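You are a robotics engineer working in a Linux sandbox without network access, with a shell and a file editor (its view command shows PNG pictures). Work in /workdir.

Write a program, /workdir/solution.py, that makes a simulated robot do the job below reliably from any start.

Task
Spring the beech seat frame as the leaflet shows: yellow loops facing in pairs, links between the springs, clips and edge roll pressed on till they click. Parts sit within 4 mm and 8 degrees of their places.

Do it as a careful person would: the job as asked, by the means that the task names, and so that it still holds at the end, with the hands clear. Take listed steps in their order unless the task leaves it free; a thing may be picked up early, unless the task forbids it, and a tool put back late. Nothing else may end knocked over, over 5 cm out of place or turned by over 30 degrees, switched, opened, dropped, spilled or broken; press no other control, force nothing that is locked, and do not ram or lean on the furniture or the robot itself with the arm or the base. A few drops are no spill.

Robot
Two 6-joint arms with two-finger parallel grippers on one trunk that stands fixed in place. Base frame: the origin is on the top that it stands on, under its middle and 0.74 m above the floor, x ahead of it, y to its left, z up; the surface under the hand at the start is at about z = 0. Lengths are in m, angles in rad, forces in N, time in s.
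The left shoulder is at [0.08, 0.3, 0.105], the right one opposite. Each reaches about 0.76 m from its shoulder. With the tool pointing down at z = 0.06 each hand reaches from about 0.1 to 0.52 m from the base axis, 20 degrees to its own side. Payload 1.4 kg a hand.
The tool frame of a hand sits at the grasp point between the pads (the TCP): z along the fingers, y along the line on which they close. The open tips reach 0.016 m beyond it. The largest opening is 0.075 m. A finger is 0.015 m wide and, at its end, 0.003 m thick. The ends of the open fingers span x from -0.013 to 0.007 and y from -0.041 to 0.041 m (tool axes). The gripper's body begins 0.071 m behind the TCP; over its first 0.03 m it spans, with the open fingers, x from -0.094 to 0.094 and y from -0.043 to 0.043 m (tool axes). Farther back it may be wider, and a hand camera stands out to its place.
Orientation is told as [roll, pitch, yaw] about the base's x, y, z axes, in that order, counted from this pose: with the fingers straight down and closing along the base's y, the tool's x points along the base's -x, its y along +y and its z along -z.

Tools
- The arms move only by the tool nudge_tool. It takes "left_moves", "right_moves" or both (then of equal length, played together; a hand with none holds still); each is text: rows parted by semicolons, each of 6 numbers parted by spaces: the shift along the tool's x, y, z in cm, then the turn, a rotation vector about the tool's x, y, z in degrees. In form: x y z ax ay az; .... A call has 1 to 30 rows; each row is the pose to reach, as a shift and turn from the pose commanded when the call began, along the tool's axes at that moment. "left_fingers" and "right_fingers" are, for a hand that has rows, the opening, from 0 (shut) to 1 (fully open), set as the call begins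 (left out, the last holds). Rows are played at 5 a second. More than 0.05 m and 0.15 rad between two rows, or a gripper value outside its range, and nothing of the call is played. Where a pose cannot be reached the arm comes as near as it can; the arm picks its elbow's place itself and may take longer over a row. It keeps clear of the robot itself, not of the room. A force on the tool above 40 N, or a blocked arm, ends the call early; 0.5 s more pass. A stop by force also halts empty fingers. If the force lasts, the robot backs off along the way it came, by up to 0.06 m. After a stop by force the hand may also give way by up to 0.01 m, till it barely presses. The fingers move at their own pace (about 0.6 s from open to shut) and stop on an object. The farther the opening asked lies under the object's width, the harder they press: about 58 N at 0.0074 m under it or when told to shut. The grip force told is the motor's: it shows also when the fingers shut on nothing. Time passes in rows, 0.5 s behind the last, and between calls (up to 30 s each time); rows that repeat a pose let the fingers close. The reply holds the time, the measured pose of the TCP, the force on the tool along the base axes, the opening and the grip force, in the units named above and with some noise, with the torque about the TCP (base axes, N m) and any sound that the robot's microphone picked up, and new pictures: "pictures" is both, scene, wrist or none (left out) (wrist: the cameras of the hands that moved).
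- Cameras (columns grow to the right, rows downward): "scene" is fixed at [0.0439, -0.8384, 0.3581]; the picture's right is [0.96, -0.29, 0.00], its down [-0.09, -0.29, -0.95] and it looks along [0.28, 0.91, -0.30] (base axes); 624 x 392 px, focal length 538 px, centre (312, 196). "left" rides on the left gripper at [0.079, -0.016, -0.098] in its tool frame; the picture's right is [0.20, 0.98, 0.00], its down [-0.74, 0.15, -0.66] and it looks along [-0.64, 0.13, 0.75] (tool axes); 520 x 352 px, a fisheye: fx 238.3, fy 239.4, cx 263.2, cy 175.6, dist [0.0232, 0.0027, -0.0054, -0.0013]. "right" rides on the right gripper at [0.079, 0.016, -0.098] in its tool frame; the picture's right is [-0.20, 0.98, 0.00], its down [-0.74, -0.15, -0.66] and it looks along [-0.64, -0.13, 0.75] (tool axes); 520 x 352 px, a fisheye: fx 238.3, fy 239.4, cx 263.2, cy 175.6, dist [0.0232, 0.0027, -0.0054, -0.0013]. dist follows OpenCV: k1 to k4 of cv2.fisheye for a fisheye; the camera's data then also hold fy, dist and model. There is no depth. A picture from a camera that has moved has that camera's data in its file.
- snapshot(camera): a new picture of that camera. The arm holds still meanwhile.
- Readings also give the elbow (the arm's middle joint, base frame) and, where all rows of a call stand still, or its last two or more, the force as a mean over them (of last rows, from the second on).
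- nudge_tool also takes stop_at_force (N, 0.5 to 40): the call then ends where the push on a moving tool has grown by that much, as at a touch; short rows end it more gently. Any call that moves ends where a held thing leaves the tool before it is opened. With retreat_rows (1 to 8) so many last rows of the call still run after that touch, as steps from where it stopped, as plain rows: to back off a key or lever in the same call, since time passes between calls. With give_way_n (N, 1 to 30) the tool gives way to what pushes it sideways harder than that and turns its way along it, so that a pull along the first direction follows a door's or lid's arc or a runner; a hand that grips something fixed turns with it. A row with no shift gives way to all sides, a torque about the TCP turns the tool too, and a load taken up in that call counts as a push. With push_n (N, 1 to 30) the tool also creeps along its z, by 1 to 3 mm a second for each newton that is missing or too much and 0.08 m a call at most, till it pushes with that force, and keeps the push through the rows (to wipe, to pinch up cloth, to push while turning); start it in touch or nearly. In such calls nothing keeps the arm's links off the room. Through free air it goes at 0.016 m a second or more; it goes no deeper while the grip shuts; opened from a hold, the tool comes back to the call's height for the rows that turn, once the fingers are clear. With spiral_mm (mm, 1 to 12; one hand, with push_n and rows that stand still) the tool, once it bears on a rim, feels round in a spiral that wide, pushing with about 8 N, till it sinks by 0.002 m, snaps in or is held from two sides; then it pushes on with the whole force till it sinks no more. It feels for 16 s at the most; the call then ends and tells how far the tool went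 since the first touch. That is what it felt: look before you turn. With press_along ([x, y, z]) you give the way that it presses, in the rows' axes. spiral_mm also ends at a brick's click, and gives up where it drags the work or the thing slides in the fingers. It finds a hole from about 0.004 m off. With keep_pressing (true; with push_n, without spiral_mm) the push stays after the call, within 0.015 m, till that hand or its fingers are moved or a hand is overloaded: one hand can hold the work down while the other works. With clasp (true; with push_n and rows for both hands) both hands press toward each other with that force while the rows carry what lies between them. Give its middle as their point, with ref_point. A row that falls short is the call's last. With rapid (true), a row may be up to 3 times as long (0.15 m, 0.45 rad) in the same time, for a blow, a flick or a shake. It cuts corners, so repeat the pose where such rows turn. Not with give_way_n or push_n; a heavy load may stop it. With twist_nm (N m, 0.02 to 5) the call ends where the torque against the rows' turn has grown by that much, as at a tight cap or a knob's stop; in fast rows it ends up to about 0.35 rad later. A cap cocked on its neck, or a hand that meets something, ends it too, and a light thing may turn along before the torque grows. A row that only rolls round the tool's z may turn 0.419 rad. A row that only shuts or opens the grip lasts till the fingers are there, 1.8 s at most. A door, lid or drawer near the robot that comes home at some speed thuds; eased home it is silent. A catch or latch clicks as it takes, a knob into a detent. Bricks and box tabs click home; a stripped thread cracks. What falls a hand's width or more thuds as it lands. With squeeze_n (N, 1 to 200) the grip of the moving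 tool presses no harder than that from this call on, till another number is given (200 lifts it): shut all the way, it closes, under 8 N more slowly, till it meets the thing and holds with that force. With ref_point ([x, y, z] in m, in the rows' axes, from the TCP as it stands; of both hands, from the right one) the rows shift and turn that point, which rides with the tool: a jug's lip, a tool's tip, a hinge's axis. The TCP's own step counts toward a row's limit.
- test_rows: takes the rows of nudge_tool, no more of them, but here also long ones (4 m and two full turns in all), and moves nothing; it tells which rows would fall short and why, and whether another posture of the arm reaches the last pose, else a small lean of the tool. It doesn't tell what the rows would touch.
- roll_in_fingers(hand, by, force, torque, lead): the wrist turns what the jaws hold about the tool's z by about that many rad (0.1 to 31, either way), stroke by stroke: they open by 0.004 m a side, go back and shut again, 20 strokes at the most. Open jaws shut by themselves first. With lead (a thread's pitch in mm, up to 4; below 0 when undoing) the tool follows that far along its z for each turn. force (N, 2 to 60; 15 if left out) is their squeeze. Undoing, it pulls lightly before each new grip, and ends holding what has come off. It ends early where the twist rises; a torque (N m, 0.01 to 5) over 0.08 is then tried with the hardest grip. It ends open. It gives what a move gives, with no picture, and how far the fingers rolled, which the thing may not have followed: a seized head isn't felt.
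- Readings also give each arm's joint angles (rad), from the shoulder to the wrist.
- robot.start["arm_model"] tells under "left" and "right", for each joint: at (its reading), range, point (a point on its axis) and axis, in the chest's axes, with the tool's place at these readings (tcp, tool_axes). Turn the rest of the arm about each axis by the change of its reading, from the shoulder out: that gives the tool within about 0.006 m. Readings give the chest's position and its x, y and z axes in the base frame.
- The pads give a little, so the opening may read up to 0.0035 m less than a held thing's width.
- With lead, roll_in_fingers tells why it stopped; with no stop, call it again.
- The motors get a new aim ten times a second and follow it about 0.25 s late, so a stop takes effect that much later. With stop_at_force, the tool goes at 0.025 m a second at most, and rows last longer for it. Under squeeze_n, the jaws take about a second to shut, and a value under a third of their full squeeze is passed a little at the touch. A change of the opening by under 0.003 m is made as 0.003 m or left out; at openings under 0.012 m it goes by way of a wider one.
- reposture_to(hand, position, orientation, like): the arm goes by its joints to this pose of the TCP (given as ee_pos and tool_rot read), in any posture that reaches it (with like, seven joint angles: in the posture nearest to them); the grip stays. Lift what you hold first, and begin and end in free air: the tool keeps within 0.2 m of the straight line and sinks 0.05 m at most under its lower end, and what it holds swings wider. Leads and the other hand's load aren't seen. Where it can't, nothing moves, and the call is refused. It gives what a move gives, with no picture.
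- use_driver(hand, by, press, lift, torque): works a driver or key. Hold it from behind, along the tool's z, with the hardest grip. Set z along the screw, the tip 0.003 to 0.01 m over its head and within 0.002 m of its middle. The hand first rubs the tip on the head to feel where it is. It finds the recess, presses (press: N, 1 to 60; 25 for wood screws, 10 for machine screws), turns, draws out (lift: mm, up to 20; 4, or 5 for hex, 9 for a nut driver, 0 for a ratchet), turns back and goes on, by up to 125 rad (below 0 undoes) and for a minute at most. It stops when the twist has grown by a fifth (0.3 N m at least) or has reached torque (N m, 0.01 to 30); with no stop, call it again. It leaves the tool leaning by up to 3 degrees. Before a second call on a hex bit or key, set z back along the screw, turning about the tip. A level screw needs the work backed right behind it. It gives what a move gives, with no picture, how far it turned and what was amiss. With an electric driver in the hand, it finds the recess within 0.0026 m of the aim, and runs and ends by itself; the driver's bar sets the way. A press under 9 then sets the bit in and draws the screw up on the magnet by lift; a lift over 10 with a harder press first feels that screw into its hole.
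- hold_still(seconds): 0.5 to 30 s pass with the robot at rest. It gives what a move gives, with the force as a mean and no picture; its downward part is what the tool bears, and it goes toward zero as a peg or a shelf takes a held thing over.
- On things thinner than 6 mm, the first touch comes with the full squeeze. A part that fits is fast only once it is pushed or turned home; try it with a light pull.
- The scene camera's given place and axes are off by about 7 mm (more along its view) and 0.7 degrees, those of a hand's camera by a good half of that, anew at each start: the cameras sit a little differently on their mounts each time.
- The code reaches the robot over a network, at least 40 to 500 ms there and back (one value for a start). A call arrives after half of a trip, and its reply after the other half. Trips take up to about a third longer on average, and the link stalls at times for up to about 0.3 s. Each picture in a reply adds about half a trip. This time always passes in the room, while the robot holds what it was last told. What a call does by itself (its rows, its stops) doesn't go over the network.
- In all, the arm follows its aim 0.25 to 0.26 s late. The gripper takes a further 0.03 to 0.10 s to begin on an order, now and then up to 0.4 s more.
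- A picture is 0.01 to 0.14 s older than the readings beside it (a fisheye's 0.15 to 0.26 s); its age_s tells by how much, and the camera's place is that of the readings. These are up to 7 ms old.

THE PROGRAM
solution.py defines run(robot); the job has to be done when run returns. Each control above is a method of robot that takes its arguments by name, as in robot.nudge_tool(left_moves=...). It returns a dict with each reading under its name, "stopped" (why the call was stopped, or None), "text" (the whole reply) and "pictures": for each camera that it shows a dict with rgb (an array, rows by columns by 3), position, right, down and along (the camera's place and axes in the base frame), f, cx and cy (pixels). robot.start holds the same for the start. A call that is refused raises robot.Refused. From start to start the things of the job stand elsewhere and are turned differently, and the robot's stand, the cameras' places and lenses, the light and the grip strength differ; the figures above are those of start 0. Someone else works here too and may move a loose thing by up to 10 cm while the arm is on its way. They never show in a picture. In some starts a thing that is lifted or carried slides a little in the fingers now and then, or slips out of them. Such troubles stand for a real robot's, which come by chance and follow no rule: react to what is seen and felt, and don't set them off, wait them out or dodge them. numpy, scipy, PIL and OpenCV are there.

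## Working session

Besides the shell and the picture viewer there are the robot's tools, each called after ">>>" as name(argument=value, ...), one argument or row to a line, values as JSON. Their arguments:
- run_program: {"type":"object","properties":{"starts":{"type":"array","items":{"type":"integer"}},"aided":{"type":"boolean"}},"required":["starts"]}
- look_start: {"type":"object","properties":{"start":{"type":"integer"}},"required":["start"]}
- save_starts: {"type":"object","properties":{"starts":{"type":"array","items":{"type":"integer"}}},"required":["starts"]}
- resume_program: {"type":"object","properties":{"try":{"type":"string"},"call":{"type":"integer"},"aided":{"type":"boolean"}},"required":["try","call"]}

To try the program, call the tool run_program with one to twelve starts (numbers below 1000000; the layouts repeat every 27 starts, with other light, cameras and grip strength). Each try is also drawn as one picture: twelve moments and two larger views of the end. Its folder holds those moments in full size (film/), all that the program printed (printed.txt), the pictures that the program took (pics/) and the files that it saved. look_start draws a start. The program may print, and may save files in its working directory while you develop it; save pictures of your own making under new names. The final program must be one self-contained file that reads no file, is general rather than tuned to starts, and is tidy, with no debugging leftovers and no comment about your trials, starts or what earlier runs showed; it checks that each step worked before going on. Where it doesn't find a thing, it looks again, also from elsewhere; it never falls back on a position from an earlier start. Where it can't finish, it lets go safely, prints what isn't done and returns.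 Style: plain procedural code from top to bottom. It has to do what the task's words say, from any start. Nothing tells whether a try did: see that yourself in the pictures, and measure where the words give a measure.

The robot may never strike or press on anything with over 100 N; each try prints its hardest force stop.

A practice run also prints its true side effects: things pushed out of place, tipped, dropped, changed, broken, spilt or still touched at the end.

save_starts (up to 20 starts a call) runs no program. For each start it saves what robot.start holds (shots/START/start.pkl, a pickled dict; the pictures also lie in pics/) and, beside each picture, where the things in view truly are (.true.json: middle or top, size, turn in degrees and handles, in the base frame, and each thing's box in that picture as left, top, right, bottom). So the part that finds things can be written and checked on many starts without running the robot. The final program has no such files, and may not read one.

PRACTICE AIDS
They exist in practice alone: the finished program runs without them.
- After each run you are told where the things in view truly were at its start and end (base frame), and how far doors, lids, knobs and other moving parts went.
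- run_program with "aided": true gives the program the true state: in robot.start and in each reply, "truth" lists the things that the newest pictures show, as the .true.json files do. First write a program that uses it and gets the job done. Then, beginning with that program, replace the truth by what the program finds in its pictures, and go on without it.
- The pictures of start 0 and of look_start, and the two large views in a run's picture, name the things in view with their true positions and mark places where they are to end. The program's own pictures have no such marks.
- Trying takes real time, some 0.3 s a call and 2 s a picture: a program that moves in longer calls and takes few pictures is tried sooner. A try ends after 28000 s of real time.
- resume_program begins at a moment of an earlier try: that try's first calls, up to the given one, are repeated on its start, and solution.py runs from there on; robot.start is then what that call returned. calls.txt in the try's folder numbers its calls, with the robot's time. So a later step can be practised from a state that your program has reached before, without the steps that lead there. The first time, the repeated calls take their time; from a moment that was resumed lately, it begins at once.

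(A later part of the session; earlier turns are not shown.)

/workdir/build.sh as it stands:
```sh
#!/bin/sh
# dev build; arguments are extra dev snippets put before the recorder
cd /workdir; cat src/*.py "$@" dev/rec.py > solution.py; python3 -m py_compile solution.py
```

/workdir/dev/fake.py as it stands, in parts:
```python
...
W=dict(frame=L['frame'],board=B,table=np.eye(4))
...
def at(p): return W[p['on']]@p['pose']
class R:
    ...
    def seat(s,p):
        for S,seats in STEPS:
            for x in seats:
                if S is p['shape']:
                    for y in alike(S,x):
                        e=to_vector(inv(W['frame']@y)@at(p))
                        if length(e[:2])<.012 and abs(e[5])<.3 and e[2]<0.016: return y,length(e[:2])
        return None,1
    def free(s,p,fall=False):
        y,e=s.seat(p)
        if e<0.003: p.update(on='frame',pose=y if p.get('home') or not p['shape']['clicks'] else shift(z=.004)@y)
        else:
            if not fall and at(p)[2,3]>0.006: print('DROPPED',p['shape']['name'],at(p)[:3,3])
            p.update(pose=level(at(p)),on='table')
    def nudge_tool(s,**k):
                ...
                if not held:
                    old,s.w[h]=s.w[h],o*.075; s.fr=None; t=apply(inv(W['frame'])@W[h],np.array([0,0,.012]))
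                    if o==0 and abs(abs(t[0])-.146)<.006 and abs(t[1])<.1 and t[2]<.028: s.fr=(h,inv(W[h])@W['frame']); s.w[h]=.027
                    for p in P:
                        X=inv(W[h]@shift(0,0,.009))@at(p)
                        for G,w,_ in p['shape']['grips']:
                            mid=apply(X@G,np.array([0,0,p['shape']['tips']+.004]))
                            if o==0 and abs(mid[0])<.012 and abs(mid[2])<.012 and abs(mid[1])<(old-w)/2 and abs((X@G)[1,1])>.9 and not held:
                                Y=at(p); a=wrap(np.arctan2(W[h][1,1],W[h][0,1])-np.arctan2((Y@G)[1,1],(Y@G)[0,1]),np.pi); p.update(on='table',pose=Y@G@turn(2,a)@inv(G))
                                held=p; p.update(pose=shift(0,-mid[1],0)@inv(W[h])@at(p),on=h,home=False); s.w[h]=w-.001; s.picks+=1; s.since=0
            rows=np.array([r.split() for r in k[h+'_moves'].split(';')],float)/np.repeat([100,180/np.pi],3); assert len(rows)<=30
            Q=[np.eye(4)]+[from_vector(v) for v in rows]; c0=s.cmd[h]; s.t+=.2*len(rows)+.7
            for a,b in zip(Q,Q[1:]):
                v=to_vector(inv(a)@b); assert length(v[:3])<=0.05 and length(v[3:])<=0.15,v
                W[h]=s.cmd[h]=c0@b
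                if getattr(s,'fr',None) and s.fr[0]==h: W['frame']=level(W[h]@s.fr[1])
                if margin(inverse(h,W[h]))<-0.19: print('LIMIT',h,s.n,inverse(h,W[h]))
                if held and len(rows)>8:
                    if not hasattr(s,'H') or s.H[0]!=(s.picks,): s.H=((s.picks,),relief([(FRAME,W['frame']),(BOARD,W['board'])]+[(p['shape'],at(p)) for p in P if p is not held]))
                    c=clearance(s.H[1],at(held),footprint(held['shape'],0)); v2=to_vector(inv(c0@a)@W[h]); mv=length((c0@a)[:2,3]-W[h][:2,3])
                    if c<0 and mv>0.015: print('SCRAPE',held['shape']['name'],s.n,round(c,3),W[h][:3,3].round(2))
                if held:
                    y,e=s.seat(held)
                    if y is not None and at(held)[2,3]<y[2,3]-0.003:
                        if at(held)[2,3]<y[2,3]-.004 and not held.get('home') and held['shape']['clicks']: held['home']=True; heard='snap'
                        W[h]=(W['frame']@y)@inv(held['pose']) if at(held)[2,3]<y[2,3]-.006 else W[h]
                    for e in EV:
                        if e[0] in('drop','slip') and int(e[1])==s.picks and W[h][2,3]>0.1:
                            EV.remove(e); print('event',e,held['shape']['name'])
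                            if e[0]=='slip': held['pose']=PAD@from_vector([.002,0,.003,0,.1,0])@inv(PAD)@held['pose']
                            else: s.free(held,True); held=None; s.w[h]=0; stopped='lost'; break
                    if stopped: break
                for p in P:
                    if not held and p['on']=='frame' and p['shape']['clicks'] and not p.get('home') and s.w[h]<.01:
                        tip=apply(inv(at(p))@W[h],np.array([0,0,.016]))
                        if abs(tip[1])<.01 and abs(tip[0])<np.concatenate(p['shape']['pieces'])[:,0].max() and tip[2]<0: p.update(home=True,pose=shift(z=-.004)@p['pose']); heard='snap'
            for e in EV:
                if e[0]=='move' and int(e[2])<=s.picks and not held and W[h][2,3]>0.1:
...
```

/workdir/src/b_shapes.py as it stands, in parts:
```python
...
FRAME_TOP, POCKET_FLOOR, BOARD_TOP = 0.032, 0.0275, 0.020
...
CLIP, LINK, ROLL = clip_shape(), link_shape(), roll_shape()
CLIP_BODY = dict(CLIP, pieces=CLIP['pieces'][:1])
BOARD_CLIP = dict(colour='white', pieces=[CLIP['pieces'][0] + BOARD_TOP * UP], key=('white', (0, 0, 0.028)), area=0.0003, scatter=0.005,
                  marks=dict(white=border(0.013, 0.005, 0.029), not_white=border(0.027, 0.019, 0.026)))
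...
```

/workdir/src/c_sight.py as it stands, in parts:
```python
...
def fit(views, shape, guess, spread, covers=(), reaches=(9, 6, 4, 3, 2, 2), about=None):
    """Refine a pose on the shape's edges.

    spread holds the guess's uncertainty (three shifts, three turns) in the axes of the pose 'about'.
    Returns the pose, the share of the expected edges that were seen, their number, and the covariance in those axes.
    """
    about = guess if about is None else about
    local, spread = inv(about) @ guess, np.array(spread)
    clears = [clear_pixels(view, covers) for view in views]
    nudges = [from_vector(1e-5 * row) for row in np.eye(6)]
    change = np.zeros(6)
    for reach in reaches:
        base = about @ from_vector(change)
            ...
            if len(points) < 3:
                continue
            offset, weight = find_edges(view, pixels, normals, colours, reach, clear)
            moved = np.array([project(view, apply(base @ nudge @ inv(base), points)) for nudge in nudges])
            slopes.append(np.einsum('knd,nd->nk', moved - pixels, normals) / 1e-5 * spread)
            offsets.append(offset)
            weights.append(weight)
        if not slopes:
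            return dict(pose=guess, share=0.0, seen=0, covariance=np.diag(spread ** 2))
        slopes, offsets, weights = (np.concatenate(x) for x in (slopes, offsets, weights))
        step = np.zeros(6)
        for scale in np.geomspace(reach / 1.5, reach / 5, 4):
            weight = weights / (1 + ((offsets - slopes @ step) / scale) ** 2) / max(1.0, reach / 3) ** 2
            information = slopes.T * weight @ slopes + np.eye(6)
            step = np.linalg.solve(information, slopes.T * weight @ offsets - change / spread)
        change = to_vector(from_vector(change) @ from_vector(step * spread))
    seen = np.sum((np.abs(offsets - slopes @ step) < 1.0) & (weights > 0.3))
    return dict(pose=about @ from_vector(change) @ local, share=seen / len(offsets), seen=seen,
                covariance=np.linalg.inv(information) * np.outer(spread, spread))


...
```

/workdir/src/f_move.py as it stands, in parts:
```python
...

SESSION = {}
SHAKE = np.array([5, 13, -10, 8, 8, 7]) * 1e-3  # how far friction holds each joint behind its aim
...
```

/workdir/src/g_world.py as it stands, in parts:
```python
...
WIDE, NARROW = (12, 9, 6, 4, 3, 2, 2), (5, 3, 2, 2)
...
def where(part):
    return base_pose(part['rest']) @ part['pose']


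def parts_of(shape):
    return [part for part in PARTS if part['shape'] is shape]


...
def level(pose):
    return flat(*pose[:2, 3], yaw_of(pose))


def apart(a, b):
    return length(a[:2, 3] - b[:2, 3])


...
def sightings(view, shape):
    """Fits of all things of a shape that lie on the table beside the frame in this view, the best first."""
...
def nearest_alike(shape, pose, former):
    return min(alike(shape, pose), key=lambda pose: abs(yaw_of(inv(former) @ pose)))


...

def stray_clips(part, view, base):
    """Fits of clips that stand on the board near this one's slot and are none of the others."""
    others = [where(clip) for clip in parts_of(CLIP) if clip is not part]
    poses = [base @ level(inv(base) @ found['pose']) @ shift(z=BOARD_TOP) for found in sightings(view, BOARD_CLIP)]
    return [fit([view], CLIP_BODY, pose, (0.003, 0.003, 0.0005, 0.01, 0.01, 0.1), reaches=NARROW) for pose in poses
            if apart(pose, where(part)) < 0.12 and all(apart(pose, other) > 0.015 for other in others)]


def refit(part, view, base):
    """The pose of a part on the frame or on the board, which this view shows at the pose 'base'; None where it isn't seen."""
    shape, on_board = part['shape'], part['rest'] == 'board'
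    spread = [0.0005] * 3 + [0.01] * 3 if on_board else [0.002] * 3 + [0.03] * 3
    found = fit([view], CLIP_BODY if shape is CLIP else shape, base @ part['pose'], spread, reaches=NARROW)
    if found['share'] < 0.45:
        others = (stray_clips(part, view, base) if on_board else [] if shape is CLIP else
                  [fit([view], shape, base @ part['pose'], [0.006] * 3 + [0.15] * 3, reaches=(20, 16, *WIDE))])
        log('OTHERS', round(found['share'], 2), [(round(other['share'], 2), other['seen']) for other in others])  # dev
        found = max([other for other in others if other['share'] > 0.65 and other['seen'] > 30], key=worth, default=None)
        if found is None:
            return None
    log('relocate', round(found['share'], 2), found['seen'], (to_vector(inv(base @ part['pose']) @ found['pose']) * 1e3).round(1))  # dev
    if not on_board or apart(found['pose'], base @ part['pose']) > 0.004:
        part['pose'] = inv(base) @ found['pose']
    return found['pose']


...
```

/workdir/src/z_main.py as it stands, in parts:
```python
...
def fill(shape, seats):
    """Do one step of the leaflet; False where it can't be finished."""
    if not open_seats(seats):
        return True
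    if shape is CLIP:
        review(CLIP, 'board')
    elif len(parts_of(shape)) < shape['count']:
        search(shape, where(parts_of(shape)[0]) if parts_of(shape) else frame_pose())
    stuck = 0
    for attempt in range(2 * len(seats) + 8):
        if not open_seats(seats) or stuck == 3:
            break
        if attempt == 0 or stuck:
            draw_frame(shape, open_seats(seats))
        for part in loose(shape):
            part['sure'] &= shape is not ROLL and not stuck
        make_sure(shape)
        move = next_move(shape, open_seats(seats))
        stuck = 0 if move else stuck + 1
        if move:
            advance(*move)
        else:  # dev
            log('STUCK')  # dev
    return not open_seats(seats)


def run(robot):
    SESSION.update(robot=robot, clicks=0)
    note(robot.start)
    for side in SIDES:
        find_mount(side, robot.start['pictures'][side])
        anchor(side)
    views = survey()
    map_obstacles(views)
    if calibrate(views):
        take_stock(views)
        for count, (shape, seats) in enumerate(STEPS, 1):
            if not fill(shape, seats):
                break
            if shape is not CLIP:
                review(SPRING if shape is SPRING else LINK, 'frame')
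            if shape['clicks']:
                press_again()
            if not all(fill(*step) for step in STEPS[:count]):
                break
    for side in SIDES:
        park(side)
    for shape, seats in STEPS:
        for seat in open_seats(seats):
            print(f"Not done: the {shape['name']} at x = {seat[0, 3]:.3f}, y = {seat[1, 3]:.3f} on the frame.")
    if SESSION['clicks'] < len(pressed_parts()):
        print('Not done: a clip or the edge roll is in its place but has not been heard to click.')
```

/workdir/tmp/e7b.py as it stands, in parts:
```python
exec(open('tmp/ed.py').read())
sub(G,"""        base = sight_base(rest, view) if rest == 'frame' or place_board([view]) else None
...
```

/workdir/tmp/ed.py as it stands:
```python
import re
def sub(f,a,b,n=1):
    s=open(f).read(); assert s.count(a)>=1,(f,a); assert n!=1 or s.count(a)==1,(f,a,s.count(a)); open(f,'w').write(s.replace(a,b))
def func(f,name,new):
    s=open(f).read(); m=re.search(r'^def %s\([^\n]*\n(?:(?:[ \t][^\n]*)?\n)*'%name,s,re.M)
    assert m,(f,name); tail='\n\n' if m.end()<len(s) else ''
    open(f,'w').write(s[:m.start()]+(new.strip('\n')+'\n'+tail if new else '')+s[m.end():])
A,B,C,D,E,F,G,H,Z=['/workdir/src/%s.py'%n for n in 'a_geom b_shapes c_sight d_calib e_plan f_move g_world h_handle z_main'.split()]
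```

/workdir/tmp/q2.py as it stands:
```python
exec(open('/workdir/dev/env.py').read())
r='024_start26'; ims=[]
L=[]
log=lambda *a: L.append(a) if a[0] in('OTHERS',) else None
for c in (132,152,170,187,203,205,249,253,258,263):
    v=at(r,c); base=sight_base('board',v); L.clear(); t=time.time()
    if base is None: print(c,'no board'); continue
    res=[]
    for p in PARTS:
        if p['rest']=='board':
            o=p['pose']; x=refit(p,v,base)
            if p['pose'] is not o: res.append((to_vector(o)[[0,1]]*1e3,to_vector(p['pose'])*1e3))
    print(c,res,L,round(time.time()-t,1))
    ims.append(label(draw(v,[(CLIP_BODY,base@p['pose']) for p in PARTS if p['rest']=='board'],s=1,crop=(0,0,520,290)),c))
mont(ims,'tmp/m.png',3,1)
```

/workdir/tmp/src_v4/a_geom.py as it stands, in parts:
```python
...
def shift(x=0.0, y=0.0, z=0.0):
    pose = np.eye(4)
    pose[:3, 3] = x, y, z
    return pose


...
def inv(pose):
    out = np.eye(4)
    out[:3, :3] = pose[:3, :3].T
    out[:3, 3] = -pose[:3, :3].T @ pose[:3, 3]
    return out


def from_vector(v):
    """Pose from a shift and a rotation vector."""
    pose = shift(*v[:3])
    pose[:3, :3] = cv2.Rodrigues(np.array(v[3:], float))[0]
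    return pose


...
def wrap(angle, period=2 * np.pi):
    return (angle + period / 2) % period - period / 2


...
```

View /workdir/tmp/m.png

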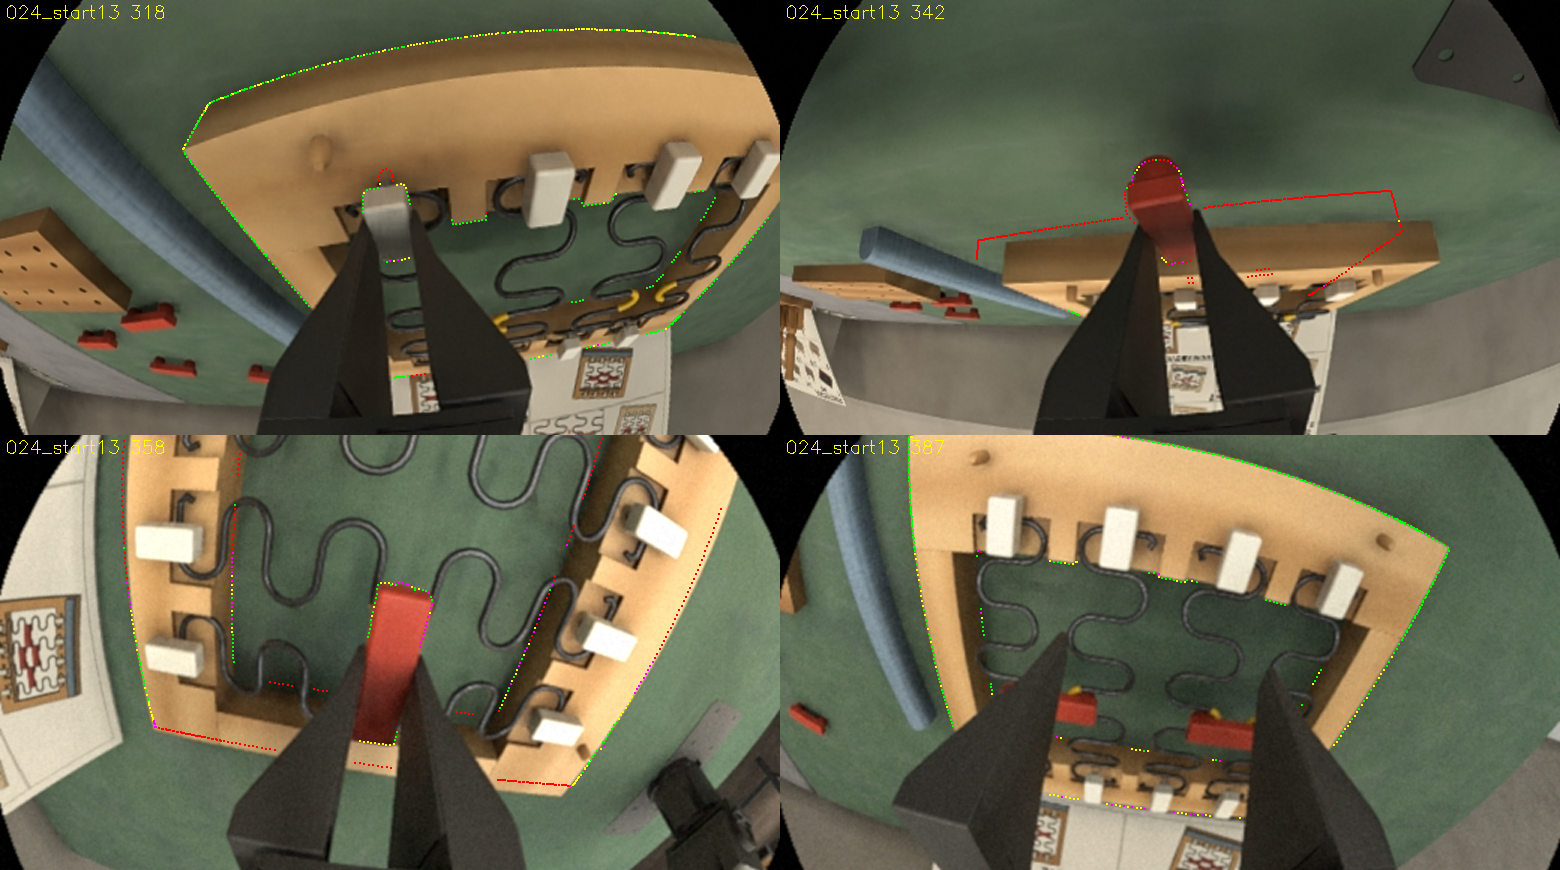

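```bash
cd /workdir && sed -i "s/^SESSION = {}/SESSION = dict(clicks=0)/" src/f_move.py && sed -i "s/SESSION.update(robot=robot, clicks=0)/SESSION['robot'] = robot/" src/z_main.py && python3 tmp/q2.py
```

```text
132 [] [('OTHERS', 0.0, [])] 0.2
152 [] [('OTHERS', np.float64(0.43), [(np.float64(0.75), np.int64(21))]), ('OTHERS', np.float64(0.14), [(np.float64(0.75), np.int64(21))])] 0.4
170 [] [('OTHERS', np.float64(0.13), [])] 0.2
187 [(array([28., 23.]), array([ 48.99,  25.65,  19.82,  -0.31,   3.01, 323.55]))] [('OTHERS', np.float64(0.15), [(np.float64(0.91), np.int64(41))])] 0.1
203 [(array([28., 23.]), array([ 47.86,  25.36,  19.98,   0.31,   0.34, 320.97]))] [('OTHERS', np.float64(0.11), [(np.float64(0.93), np.int64(40))])] 0.1
205 [(array([28., 23.]), array([   48.15,    25.79,    19.86,    -0.62,    -0.05, -2812.63]))] [('OTHERS', np.float64(0.12), [(np.float64(0.98), np.int64(56))])] 0.1
249 [(array([28., 23.]), array([ 47.92,  25.63,  19.97,  -0.15,   0.38, 317.39]))] [('OTHERS', 0.0, [(np.float64(0.45), np.int64(22))]), ('OTHERS', np.float64(0.09), [(np.float64(0.88), np.int64(43))])] 0.1
253 [(array([28., 23.]), array([   48.17,    25.56,    19.88,     0.72,     0.22, -2819.36]))] [('OTHERS', np.float64(0.13), [(np.float64(1.0), np.int64(53))])] 0.1
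258 [(array([ 28., -69.]), array([ 48.  ,  25.62,  19.94,  -0.15,   0.1 , 328.3 ]))] [('OTHERS', 0.0, [(np.float64(0.86), np.int64(43))]), ('OTHERS', np.float64(0.05), [])] 0.1
263 [(array([28., 23.]), array([ 48.15,  25.71,  19.71,   0.34,   0.73, 329.14]))] [('OTHERS', np.float64(0.16), [(np.float64(0.98), np.int64(57))])] 0.1
```

```bash
cd /workdir && cat > tmp/e7c.py <<'EOF'
exec(open('tmp/ed.py').read())
sub(C,"return dict(pose=guess, share=0.0, seen=0, covariance","return dict(pose=guess, expected=0, seen=0, share=0.0, covariance")
sub(C,"return dict(pose=about @ from_vector(change) @ local, share=seen / len(offsets), seen=seen,","return dict(pose=about @ from_vector(change) @ local, expected=len(offsets), seen=seen, share=seen / len(offsets),")
sub(C,"Returns the pose, the share of the expected edges that were seen, their number, and the covariance in those axes.","Returns the pose, how many edge points were expected and seen, their ratio, and the covariance in those axes.")
func(G,'stray_clips','''def stray_clips(part, view, base):
    """Fits of clips that stand on the board near this one's slot and are none of the others, the nearest first."""
    slot, others = where(part), [where(clip) for clip in parts_of(CLIP) if clip is not part]
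    poses = [base @ level(inv(base) @ found['pose']) @ shift(z=BOARD_TOP) for found in sightings(view, BOARD_CLIP)]
    return [fit([view], CLIP_BODY, nearest_alike(CLIP, pose, slot), (0.003, 0.003, 0.0005, 0.01, 0.01, 0.1), reaches=NARROW)
            for pose in sorted(poses, key=lambda pose: apart(pose, slot))
            if apart(pose, slot) < 0.12 and all(apart(pose, other) > 0.015 for other in others)]
''')
sub(G,"""        others = (stray_clips(part, view, base) if on_board else [] if shape is CLIP else
                  [fit([view], shape, base @ part['pose'], [0.006] * 3 + [0.15] * 3, reaches=(20, 16, *WIDE))])
""","""        if shape is CLIP:
            others = stray_clips(part, view, base) if on_board and found['expected'] > 20 else []
        else:
            others = [fit([view], shape, base @ part['pose'], [0.006] * 3 + [0.15] * 3, reaches=(20, 16, *WIDE))]
""")
sub(G,"found = max([other for other in others if other['share'] > 0.65 and other['seen'] > 30], key=worth, default=None)","found = next((other for other in others if other['share'] > 0.65 and other['seen'] > 30), None)")
EOF
python3 tmp/e7c.py; ./build.sh; python3 tmp/q2.py | cut -c1-150; cat tmp/fakeall.sh
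```

```text
132 [] [('OTHERS', 0.0, [])] 0.0
152 [] [('OTHERS', np.float64(0.43), [(np.float64(0.75), np.int64(21))]), ('OTHERS', np.float64(0.14), [(np.float64(0.75), np.int64(21))])] 0.3
170 [] [('OTHERS', np.float64(0.13), [])] 0.1
187 [(array([28., 23.]), array([ 48.96,  25.66,  19.82,  -0.29,   3.01, 323.  ]))] [('OTHERS', np.float64(0.15), [(np.float64(0.91), np.int64(41))])] 
203 [(array([28., 23.]), array([ 47.86,  25.36,  19.99,   0.36,   0.31, 321.64]))] [('OTHERS', np.float64(0.11), [(np.float64(0.93), np.int64(40))])] 
205 [(array([28., 23.]), array([ 48.15,  25.77,  19.84,  -0.06,   0.51, 329.4 ]))] [('OTHERS', np.float64(0.12), [(np.float64(0.98), np.int64(56))])] 
249 [] [('OTHERS', 0.0, []), ('OTHERS', np.float64(0.09), [])] 0.1
253 [(array([28., 23.]), array([ 48.16,  25.56,  19.88,   0.11,  -0.52, 321.36]))] [('OTHERS', np.float64(0.13), [(np.float64(1.0), np.int64(53))])] 0
258 [(array([28., 23.]), array([ 47.97,  25.6 ,  19.95,  -0.21,   0.11, 326.53]))] [('OTHERS', 0.0, []), ('OTHERS', np.float64(0.05), [(np.float64(0.8
263 [(array([28., 23.]), array([ 48.15,  25.71,  19.72,   0.32,   0.75, 329.5 ]))] [('OTHERS', np.float64(0.16), [(np.float64(0.98), np.int64(57))])] 
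#!/bin/sh
cd /workdir; echo "$@" | tr ' ' '\n' | OMP_NUM_THREADS=1 xargs -P2 -I{} sh -c 'python3 dev/fake.py {} 2>&1 | tr "\n" "|" | cut -c1-250; echo " $(grep -E -o "DRAW|STUCK|SEARCH [a-z]*|FAILED|SKEW|REOPENED|NOT HOME" /tmp/fake/{}/log.txt | sort | uniq -c | tr -s " " | tr "\n" ",")"' | paste - - 
```

View /workdir/tmp/m.png

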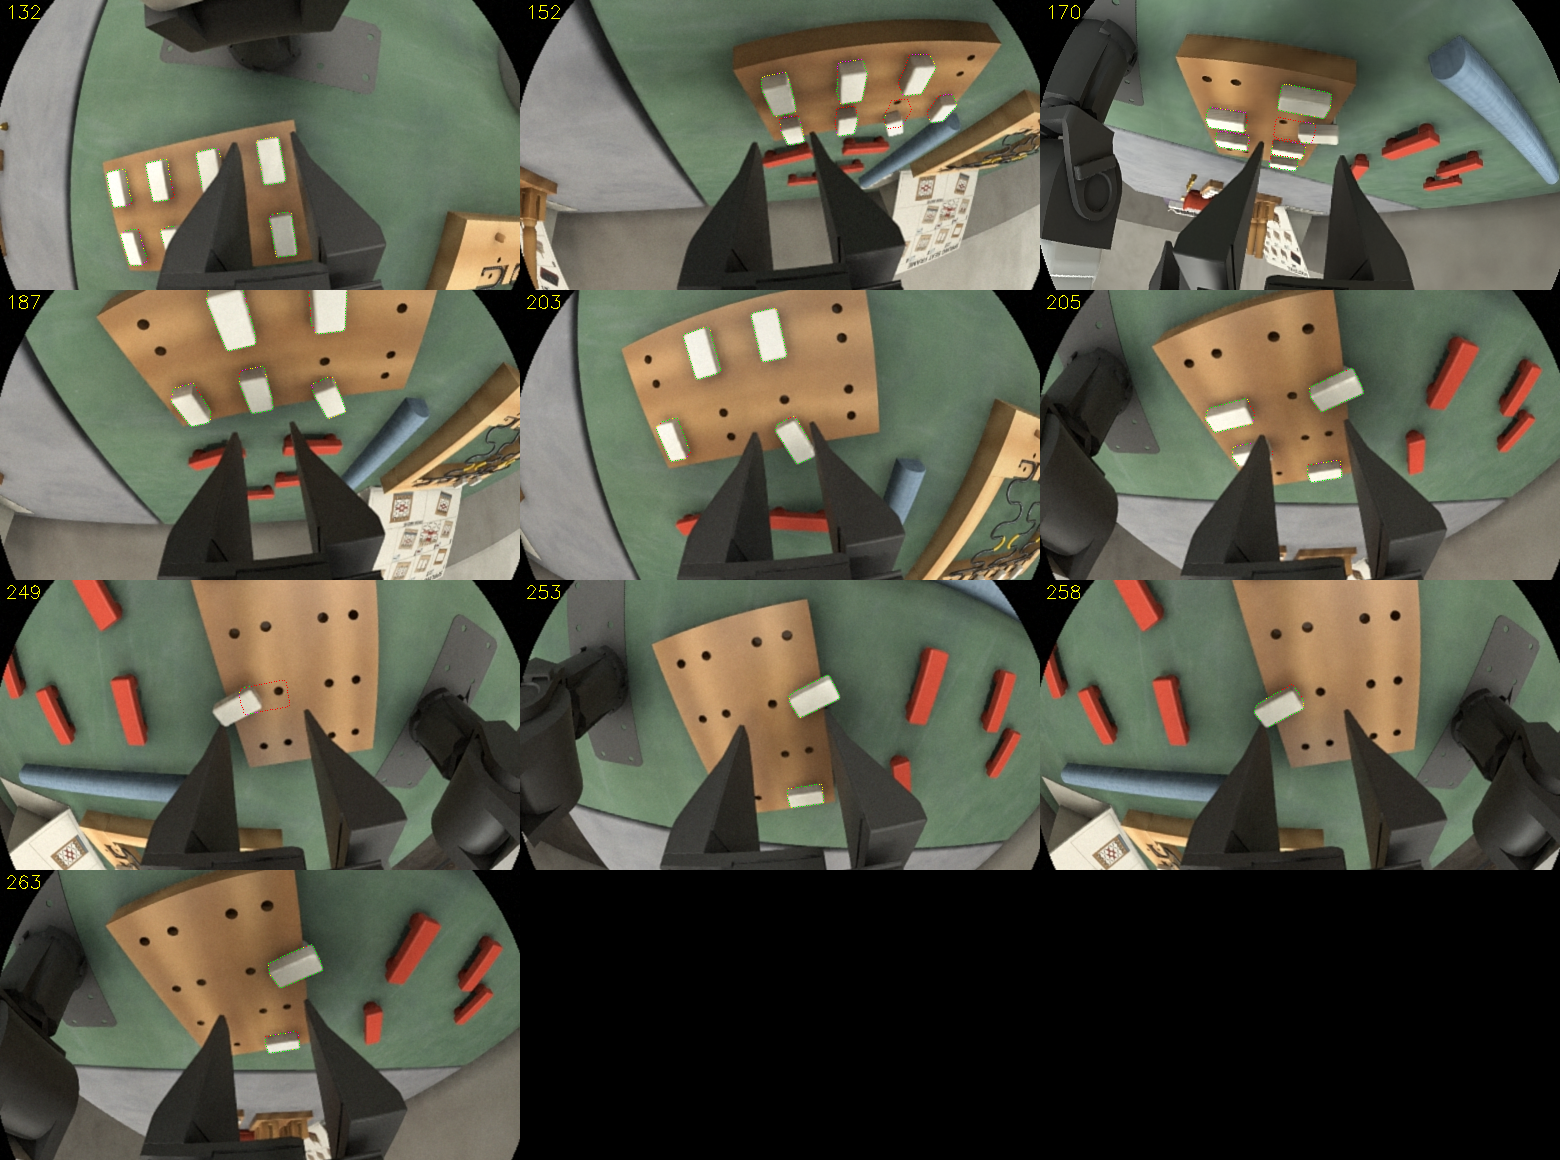

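```bash
cd /workdir && sed -i 's/SEARCH \[a-z\]\*|/SEARCH [a-z]*|AGAIN|/' tmp/fakeall.sh && time tmp/fakeall.sh 3 16 26 6 13 7 20 9
```

```text
DROPPED clip [0.46378313 0.05337683 0.02694558]|layout 3 in place 15 of 17; picks 18 calls 355 pics 92 sim 847 s, cpu 39 s|	  1 SEARCH spring,
DROPPED clip [0.53533649 0.02269975 0.02646498]|layout 16 in place 15 of 17; picks 24 calls 439 pics 105 sim 1043 s, cpu 52 s|	  1 SKEW,
layout 26 in place 16 of 17; picks 20 calls 377 pics 94 sim 903 s, cpu 44 s|	 
DROPPED clip [0.17664774 0.38190341 0.00684211]|DROPPED clip [0.16789579 0.23440384 0.01132073]|DROPPED edge roll [0.17971477 0.23317557 0.00869279]|layout 6 in place 10 of 17; picks 20 calls 399 pics 98 sim 937 s, cpu 43 s|	  1 DRAW,
LIMIT right 227 [ 1.12833927  1.19719203  0.24926259  1.24329862  1.33912475 -0.45202837]|LIMIT right 227 [ 1.13083989  1.20569123  0.24017101  1.24939145  1.34312536 -0.4485272 ]|LIMIT right 227 [ 1.13283961  1.20893714  0.24017101  1.2505458   1.34	 
DROPPED edge roll [0.20513643 0.27830473 0.00619787]|layout 7 in place 13 of 17; picks 20 calls 381 pics 93 sim 905 s, cpu 39 s|	 
DROPPED clip [0.20697046 0.28644597 0.00842209]|layout 20 in place 12 of 17; picks 20 calls 393 pics 95 sim 948 s, cpu 39 s|	  1 SEARCH spring,
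layout 9 in place 17 of 17; picks 18 calls 344 pics 90 sim 792 s, cpu 36 s|	 
real	2m51.869s
user	5m37.371s
sys	0m2.711s
```

```bash
cd /workdir && python3 - <<'EOF'
exec(open('tmp/ed.py').read())
sub('dev/fake.py',"""                    y,e=s.seat(held)
                    if y is not None and at(held)[2,3]<y[2,3]-0.003:
                        if at(held)[2,3]<y[2,3]-.004 and not held.get('home') and held['shape']['clicks']: held['home']=True; heard='snap'
                        W[h]=(W['frame']@y)@inv(held['pose']) if at(held)[2,3]<y[2,3]-.006 else W[h]
""","""                    y,e=s.seat(held)
                    if held.get('pin') is not None:
                        if at(held)[2,3]<held['pin'][2,3]+0.004: y=held['pin']
                        else: held['pin']=None; heard='pop' if held.get('home') else heard; held['home']=False
                    if y is not None and (at(held)[2,3]<y[2,3]-0.003 or held.get('pin') is not None):
                        if at(held)[2,3]<y[2,3]-.004 and not held.get('home') and held['shape']['clicks']: held['home']=True; heard='snap'
                        held['pin']=y; W[h]=(W['frame']@y)@inv(held['pose'])
""")
sub('dev/fake.py',"on=h,home=False)","on=h,pin=p['pose'] if p.get('home') else None)")
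sub('dev/fake.py',"""            for e in EV:
                if e[0]=='move'""","""            for e in EV:
                if e[0]=='pop' and int(e[1])<=s.picks and not held:
                    EV.remove(e); p=[p for p in P if p.get('home')][int(e[2])]; p.update(home=False,pose=shift(z=.002)@p['pose']); heard='pop'; print('event',e)
                if e[0]=='move'""")
sub('dev/fake.py',"if e<0.003: p.update(on='frame',pose=y if p.get('home') or not p['shape']['clicks'] else shift(z=.004)@y)","if e<0.003: p.update(on='frame',pin=None,pose=y if p.get('home') or not p['shape']['clicks'] else shift(z=.002)@y)")
EOF
time tmp/fakeall.sh 3 16 26 6 13 7 20 9; python3 dev/fake.py 9 pop:14:3; grep -c AGAIN /tmp/fake/9/log.txt
```

```text
SCRAPE clip 165 -0.161 [ 0.47  0.2  -0.07]|SCRAPE clip 165 -0.158 [ 0.47  0.17 -0.07]|SCRAPE clip 165 -0.152 [ 0.48  0.14 -0.07]|SCRAPE clip 165 -0.147 [ 0.48  0.11 -0.06]|SCRAPE clip 165 -0.148 [ 0.48  0.08 -0.06]|SCRAPE clip 165 -0.143 [ 0.48  0.04	  6 NOT HOME, 3 STUCK,
SCRAPE clip 153 -0.136 [ 0.42  0.11 -0.05]|SCRAPE clip 153 -0.132 [ 0.42  0.09 -0.05]|SCRAPE clip 153 -0.13 [ 0.42  0.06 -0.05]|SCRAPE clip 153 -0.126 [ 0.41  0.04 -0.05]|SCRAPE clip 153 -0.125 [ 0.41  0.01 -0.04]|SCRAPE clip 153 -0.126 [ 0.4  -0.02 	  18 FAILED, 4 NOT HOME, 1 SEARCH spring,
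SCRAPE clip 231 -0.13 [ 0.37  0.08 -0.05]|SCRAPE clip 231 -0.131 [ 0.38  0.05 -0.05]|SCRAPE clip 231 -0.129 [ 0.38  0.03 -0.04]|SCRAPE clip 231 -0.126 [ 0.38  0.01 -0.04]|SCRAPE clip 231 -0.12 [ 0.38 -0.02 -0.04]|SCRAPE clip 231 -0.114 [ 0.38 -0.04 -	  2 NOT HOME, 3 STUCK,
SCRAPE clip 174 -0.012 [0.3  0.02 0.06]|SCRAPE clip 174 -0.002 [0.32 0.   0.07]|SCRAPE clip 174 -0.001 [ 0.4  -0.09  0.06]|LIMIT left 174 [ 0.8011051   1.16632068  0.24263523  1.37853801  1.30255607 -0.61729335]|SCRAPE clip 206 -0.013 [0.3  0.03 0.06	  4 NOT HOME, 3 STUCK,
SCRAPE clip 130 -0.024 [0.23 0.16 0.05]|SCRAPE clip 130 -0.035 [0.26 0.16 0.05]|SCRAPE clip 130 -0.041 [0.29 0.15 0.04]|SCRAPE clip 130 -0.029 [0.32 0.14 0.04]|SCRAPE clip 130 -0.033 [0.35 0.13 0.04]|SCRAPE clip 130 -0.038 [0.38 0.12 0.03]|SCRAPE cli	  21 FAILED, 2 NOT HOME,
SCRAPE clip 166 -0.073 [0.25 0.15 0.  ]|SCRAPE clip 166 -0.062 [0.28 0.14 0.01]|SCRAPE clip 166 -0.057 [0.31 0.12 0.01]|SCRAPE clip 166 -0.052 [0.33 0.11 0.02]|SCRAPE clip 166 -0.048 [0.36 0.1  0.02]|SCRAPE clip 166 -0.044 [0.38 0.09 0.02]|SCRAPE cli	  4 NOT HOME, 3 STUCK,
SCRAPE clip 172 -0.094 [ 0.38  0.1  -0.01]|SCRAPE clip 172 -0.089 [ 0.37  0.08 -0.01]|SCRAPE clip 172 -0.073 [ 0.35  0.07 -0.  ]|SCRAPE clip 172 -0.068 [ 0.33  0.05 -0.  ]|SCRAPE clip 172 -0.034 [0.32 0.04 0.  ]|SCRAPE clip 172 -0.03 [0.3  0.02 0.01]	  16 FAILED, 4 NOT HOME, 1 SEARCH spring,
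SCRAPE clip 168 -0.132 [ 0.45 -0.24 -0.05]|SCRAPE clip 168 -0.124 [ 0.46 -0.21 -0.05]|SCRAPE clip 168 -0.12 [ 0.47 -0.19 -0.05]|SCRAPE clip 168 -0.128 [ 0.48 -0.16 -0.04]|SCRAPE clip 168 -0.121 [ 0.48 -0.12 -0.04]|SCRAPE clip 168 -0.122 [ 0.47 -0.09 	  2 NOT HOME, 3 STUCK,
SCRAPE clip 168 -0.132 [ 0.45 -0.24 -0.05]
SCRAPE clip 168 -0.124 [ 0.46 -0.21 -0.05]
SCRAPE clip 168 -0.12 [ 0.47 -0.19 -0.05]
SCRAPE clip 168 -0.128 [ 0.48 -0.16 -0.04]
SCRAPE clip 168 -0.121 [ 0.48 -0.12 -0.04]
SCRAPE clip 168 -0.122 [ 0.47 -0.09 -0.04]
SCRAPE clip 168 -0.116 [ 0.47 -0.06 -0.04]
SCRAPE clip 168 -0.104 [ 0.46 -0.03 -0.03]
SCRAPE clip 168 -0.099 [ 0.45  0.   -0.03]
SCRAPE clip 168 -0.066 [ 0.44  0.03 -0.03]
SCRAPE clip 168 -0.063 [ 0.42  0.06 -0.03]
LIMIT right 168 [ 0.8700189   1.34514426  0.24293051  1.46450018  1.42431159 -0.86867702]
SCRAPE clip 168 -0.061 [ 0.4   0.09 -0.02]
DROPPED clip [0.60352603 0.33455729 0.032     ]
LIMIT right 169 [ 0.8700189   1.34514426  0.24293051  1.46450018  1.42431159 -0.86867702]
LIMIT right 169 [ 0.8700189   1.34514426  0.24293051  1.46450018  1.42431159 -0.86867702]
LIMIT right 169 [ 0.8700189   1.34514426  0.24293051  1.46450018  1.42431159 -0.86867702]
LIMIT right 169 [ 0.8700189   1.34514426  0.24293051  1.46450018  1.42431159 -0.86867702]
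LIMIT right 169 [ 0.8700189   1.34514426  0.24293051  1.46450018  1.42431159 -0.86867702]
LIMIT right 170 [ 0.87003168  1.27932896  0.2445261   1.52871802  1.42431273 -0.86866415]
Not done: the clip at x = -0.093, y = -0.110 on the frame.
Not done: the link at x = -0.062, y = 0.000 on the frame.
Not done: the link at x = 0.062, y = 0.000 on the frame.
Not done: the link at x = 0.000, y = -0.025 on the frame.
Not done: the link at x = 0.000, y = 0.025 on the frame.
Not done: the edge roll at x = 0.000, y = -0.146 on the frame.
layout 9 in place 11 of 17; picks 13 calls 257 pics 66 sim 585 s, cpu 25 s
0
real	2m57.562s
user	5m41.908s
sys	0m1.719s
```

```bash
cd /workdir && grep -v learn /tmp/fake/9/log.txt | awk '{n=substr($1,2)+0} n>=125 && n<=170' | cut -c1-150
```

```text
[128] track board 0.97 585 0
[128] relocate 1.0 52 [ 0.  -0.1  0.1 -1.1  1.   1.6]
[130] GRIP clip right off [ 0. -0.  0.  0.  0.  0.] width 0.015
[133] held (0.97, 30, [0.2, 0.1, -0.1, 0.4, 0.2, 0.1])
[133] ALIGN depth -31.7 [ 0.3  0.1 45.7  0.5 -3.2  0.4] [0. 0.]
[135] held (0.85, 23, [0.2, 0.1, -0.0, -0.1, -4.1, 0.1])
[135] ALIGN depth 7.9 [-0.2 -0.1  6.1 -0.4  4.3 -0.2] [0. 0.]
[136] TEXT ['heard: snap'] None
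[137] EASED [0, 0, 0] z 52.0
[139] ===== clip right cost 0.2 True width 0.016 lean 10 at [ 0. -0.] [ 0.266 -0.621  2.671] [-0.093  -0.1103] 
[143] track board 0.89 548 0
[143] relocate 0.87 45 [ 0.1 -0.1  0.1 -1.1  1.7  1.3]
[145] GRIP clip right off [-0. -0.  0.  0. -0.  0.] width 0.015
[148] held (0.97, 31, [0.3, 0.1, -0.0, -0.9, 0.8, 0.3])
[148] ALIGN depth -31.5 [ 0.2  0.1 45.5 -0.3 -2.7  0.3] [0. 0.]
[150] held (0.86, 24, [0.2, 0.1, 0.0, -0.4, 0.2, 0.2])
[150] ALIGN depth 7.9 [-0.2 -0.   6.1  1.   0.8 -0.3] [0. 0.]
[151] TEXT ['heard: pop'] None
[152] TEXT ['heard: snap'] None
[152] PRESS 22 None z 51.9
[153] PRESS 29 None z 51.9
[154] PRESS 35 None z 51.9
[155] EASED [0, 0, 0] z 51.9
[158] relocate 1.0 53 [  0.4   0.    0.3 -12.7  -2.6   1. ]
[158] NOT HOME
[158] ===== clip right cost 1.2 True width 0.016 lean 10 at [ 0. -0.] [ 0.497 -0.267 -3.052] [-0.093  -0.1103] 
[162] relocate 1.0 52 [ 0.3 -0.   0.3 -3.9 -2.   1.2]
[164] GRIP clip right off [ 0.  0.  0.  0.  0. -0.] width 0.015
[165] PRESS 22 None z -21.5
[166] PRESS 29 None z -21.5
[167] PRESS 35 None z -21.5
[168] EASED [0, 0, 0] z -21.5
```

```bash
cd /workdir && python3 - <<'EOF'
exec(open('tmp/ed.py').read())
sub('dev/fake.py',"""                        if at(held)[2,3]<held['pin'][2,3]+0.004: y=held['pin']
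                        else: held['pin']=None; heard='pop' if held.get('home') else heard; held['home']=False
""","""                        if at(held)[2,3]<held['pin'][2,3]+0.014: y=held['pin']
                        else: held['pin']=None; heard='pop' if held.get('home') else heard; held['home']=False
""")
sub('dev/fake.py',"Y=at(p); a=wrap(","pin=s.seat(p)[0] if p['on']=='frame' and p['shape']['clicks'] else None; Y=at(p); a=wrap(")
sub('dev/fake.py',"pin=p['pose'] if p.get('home') else None)","pin=pin)")
sub('dev/fake.py',"if at(held)[2,3]<y[2,3]-.004 and not held.get('home')","if at(held)[2,3]<y[2,3]-.012 and not held.get('home')")
EOF
python3 dev/fake.py 9 pop:14:3 | head -20; grep -c AGAIN /tmp/fake/9/log.txt; tmp/fakeall.sh 3 16 26 6 13 7
```

```text
event ['pop', '14', '3']
layout 9 in place 17 of 17; picks 22 calls 395 pics 94 sim 883 s, cpu 28 s
4
layout 3 in place 17 of 17; picks 18 calls 363 pics 92 sim 864 s, cpu 29 s|	  1 SEARCH spring,
layout 16 in place 17 of 17; picks 24 calls 445 pics 105 sim 1052 s, cpu 37 s|	  1 SKEW,
layout 26 in place 17 of 17; picks 20 calls 385 pics 94 sim 920 s, cpu 32 s|	 
layout 6 in place 17 of 17; picks 20 calls 402 pics 98 sim 939 s, cpu 33 s|	  1 DRAW,
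layout 13 in place 17 of 17; picks 23 calls 439 pics 104 sim 1042 s, cpu 37 s|	 
layout 7 in place 17 of 17; picks 20 calls 386 pics 93 sim 915 s, cpu 31 s|	 
```

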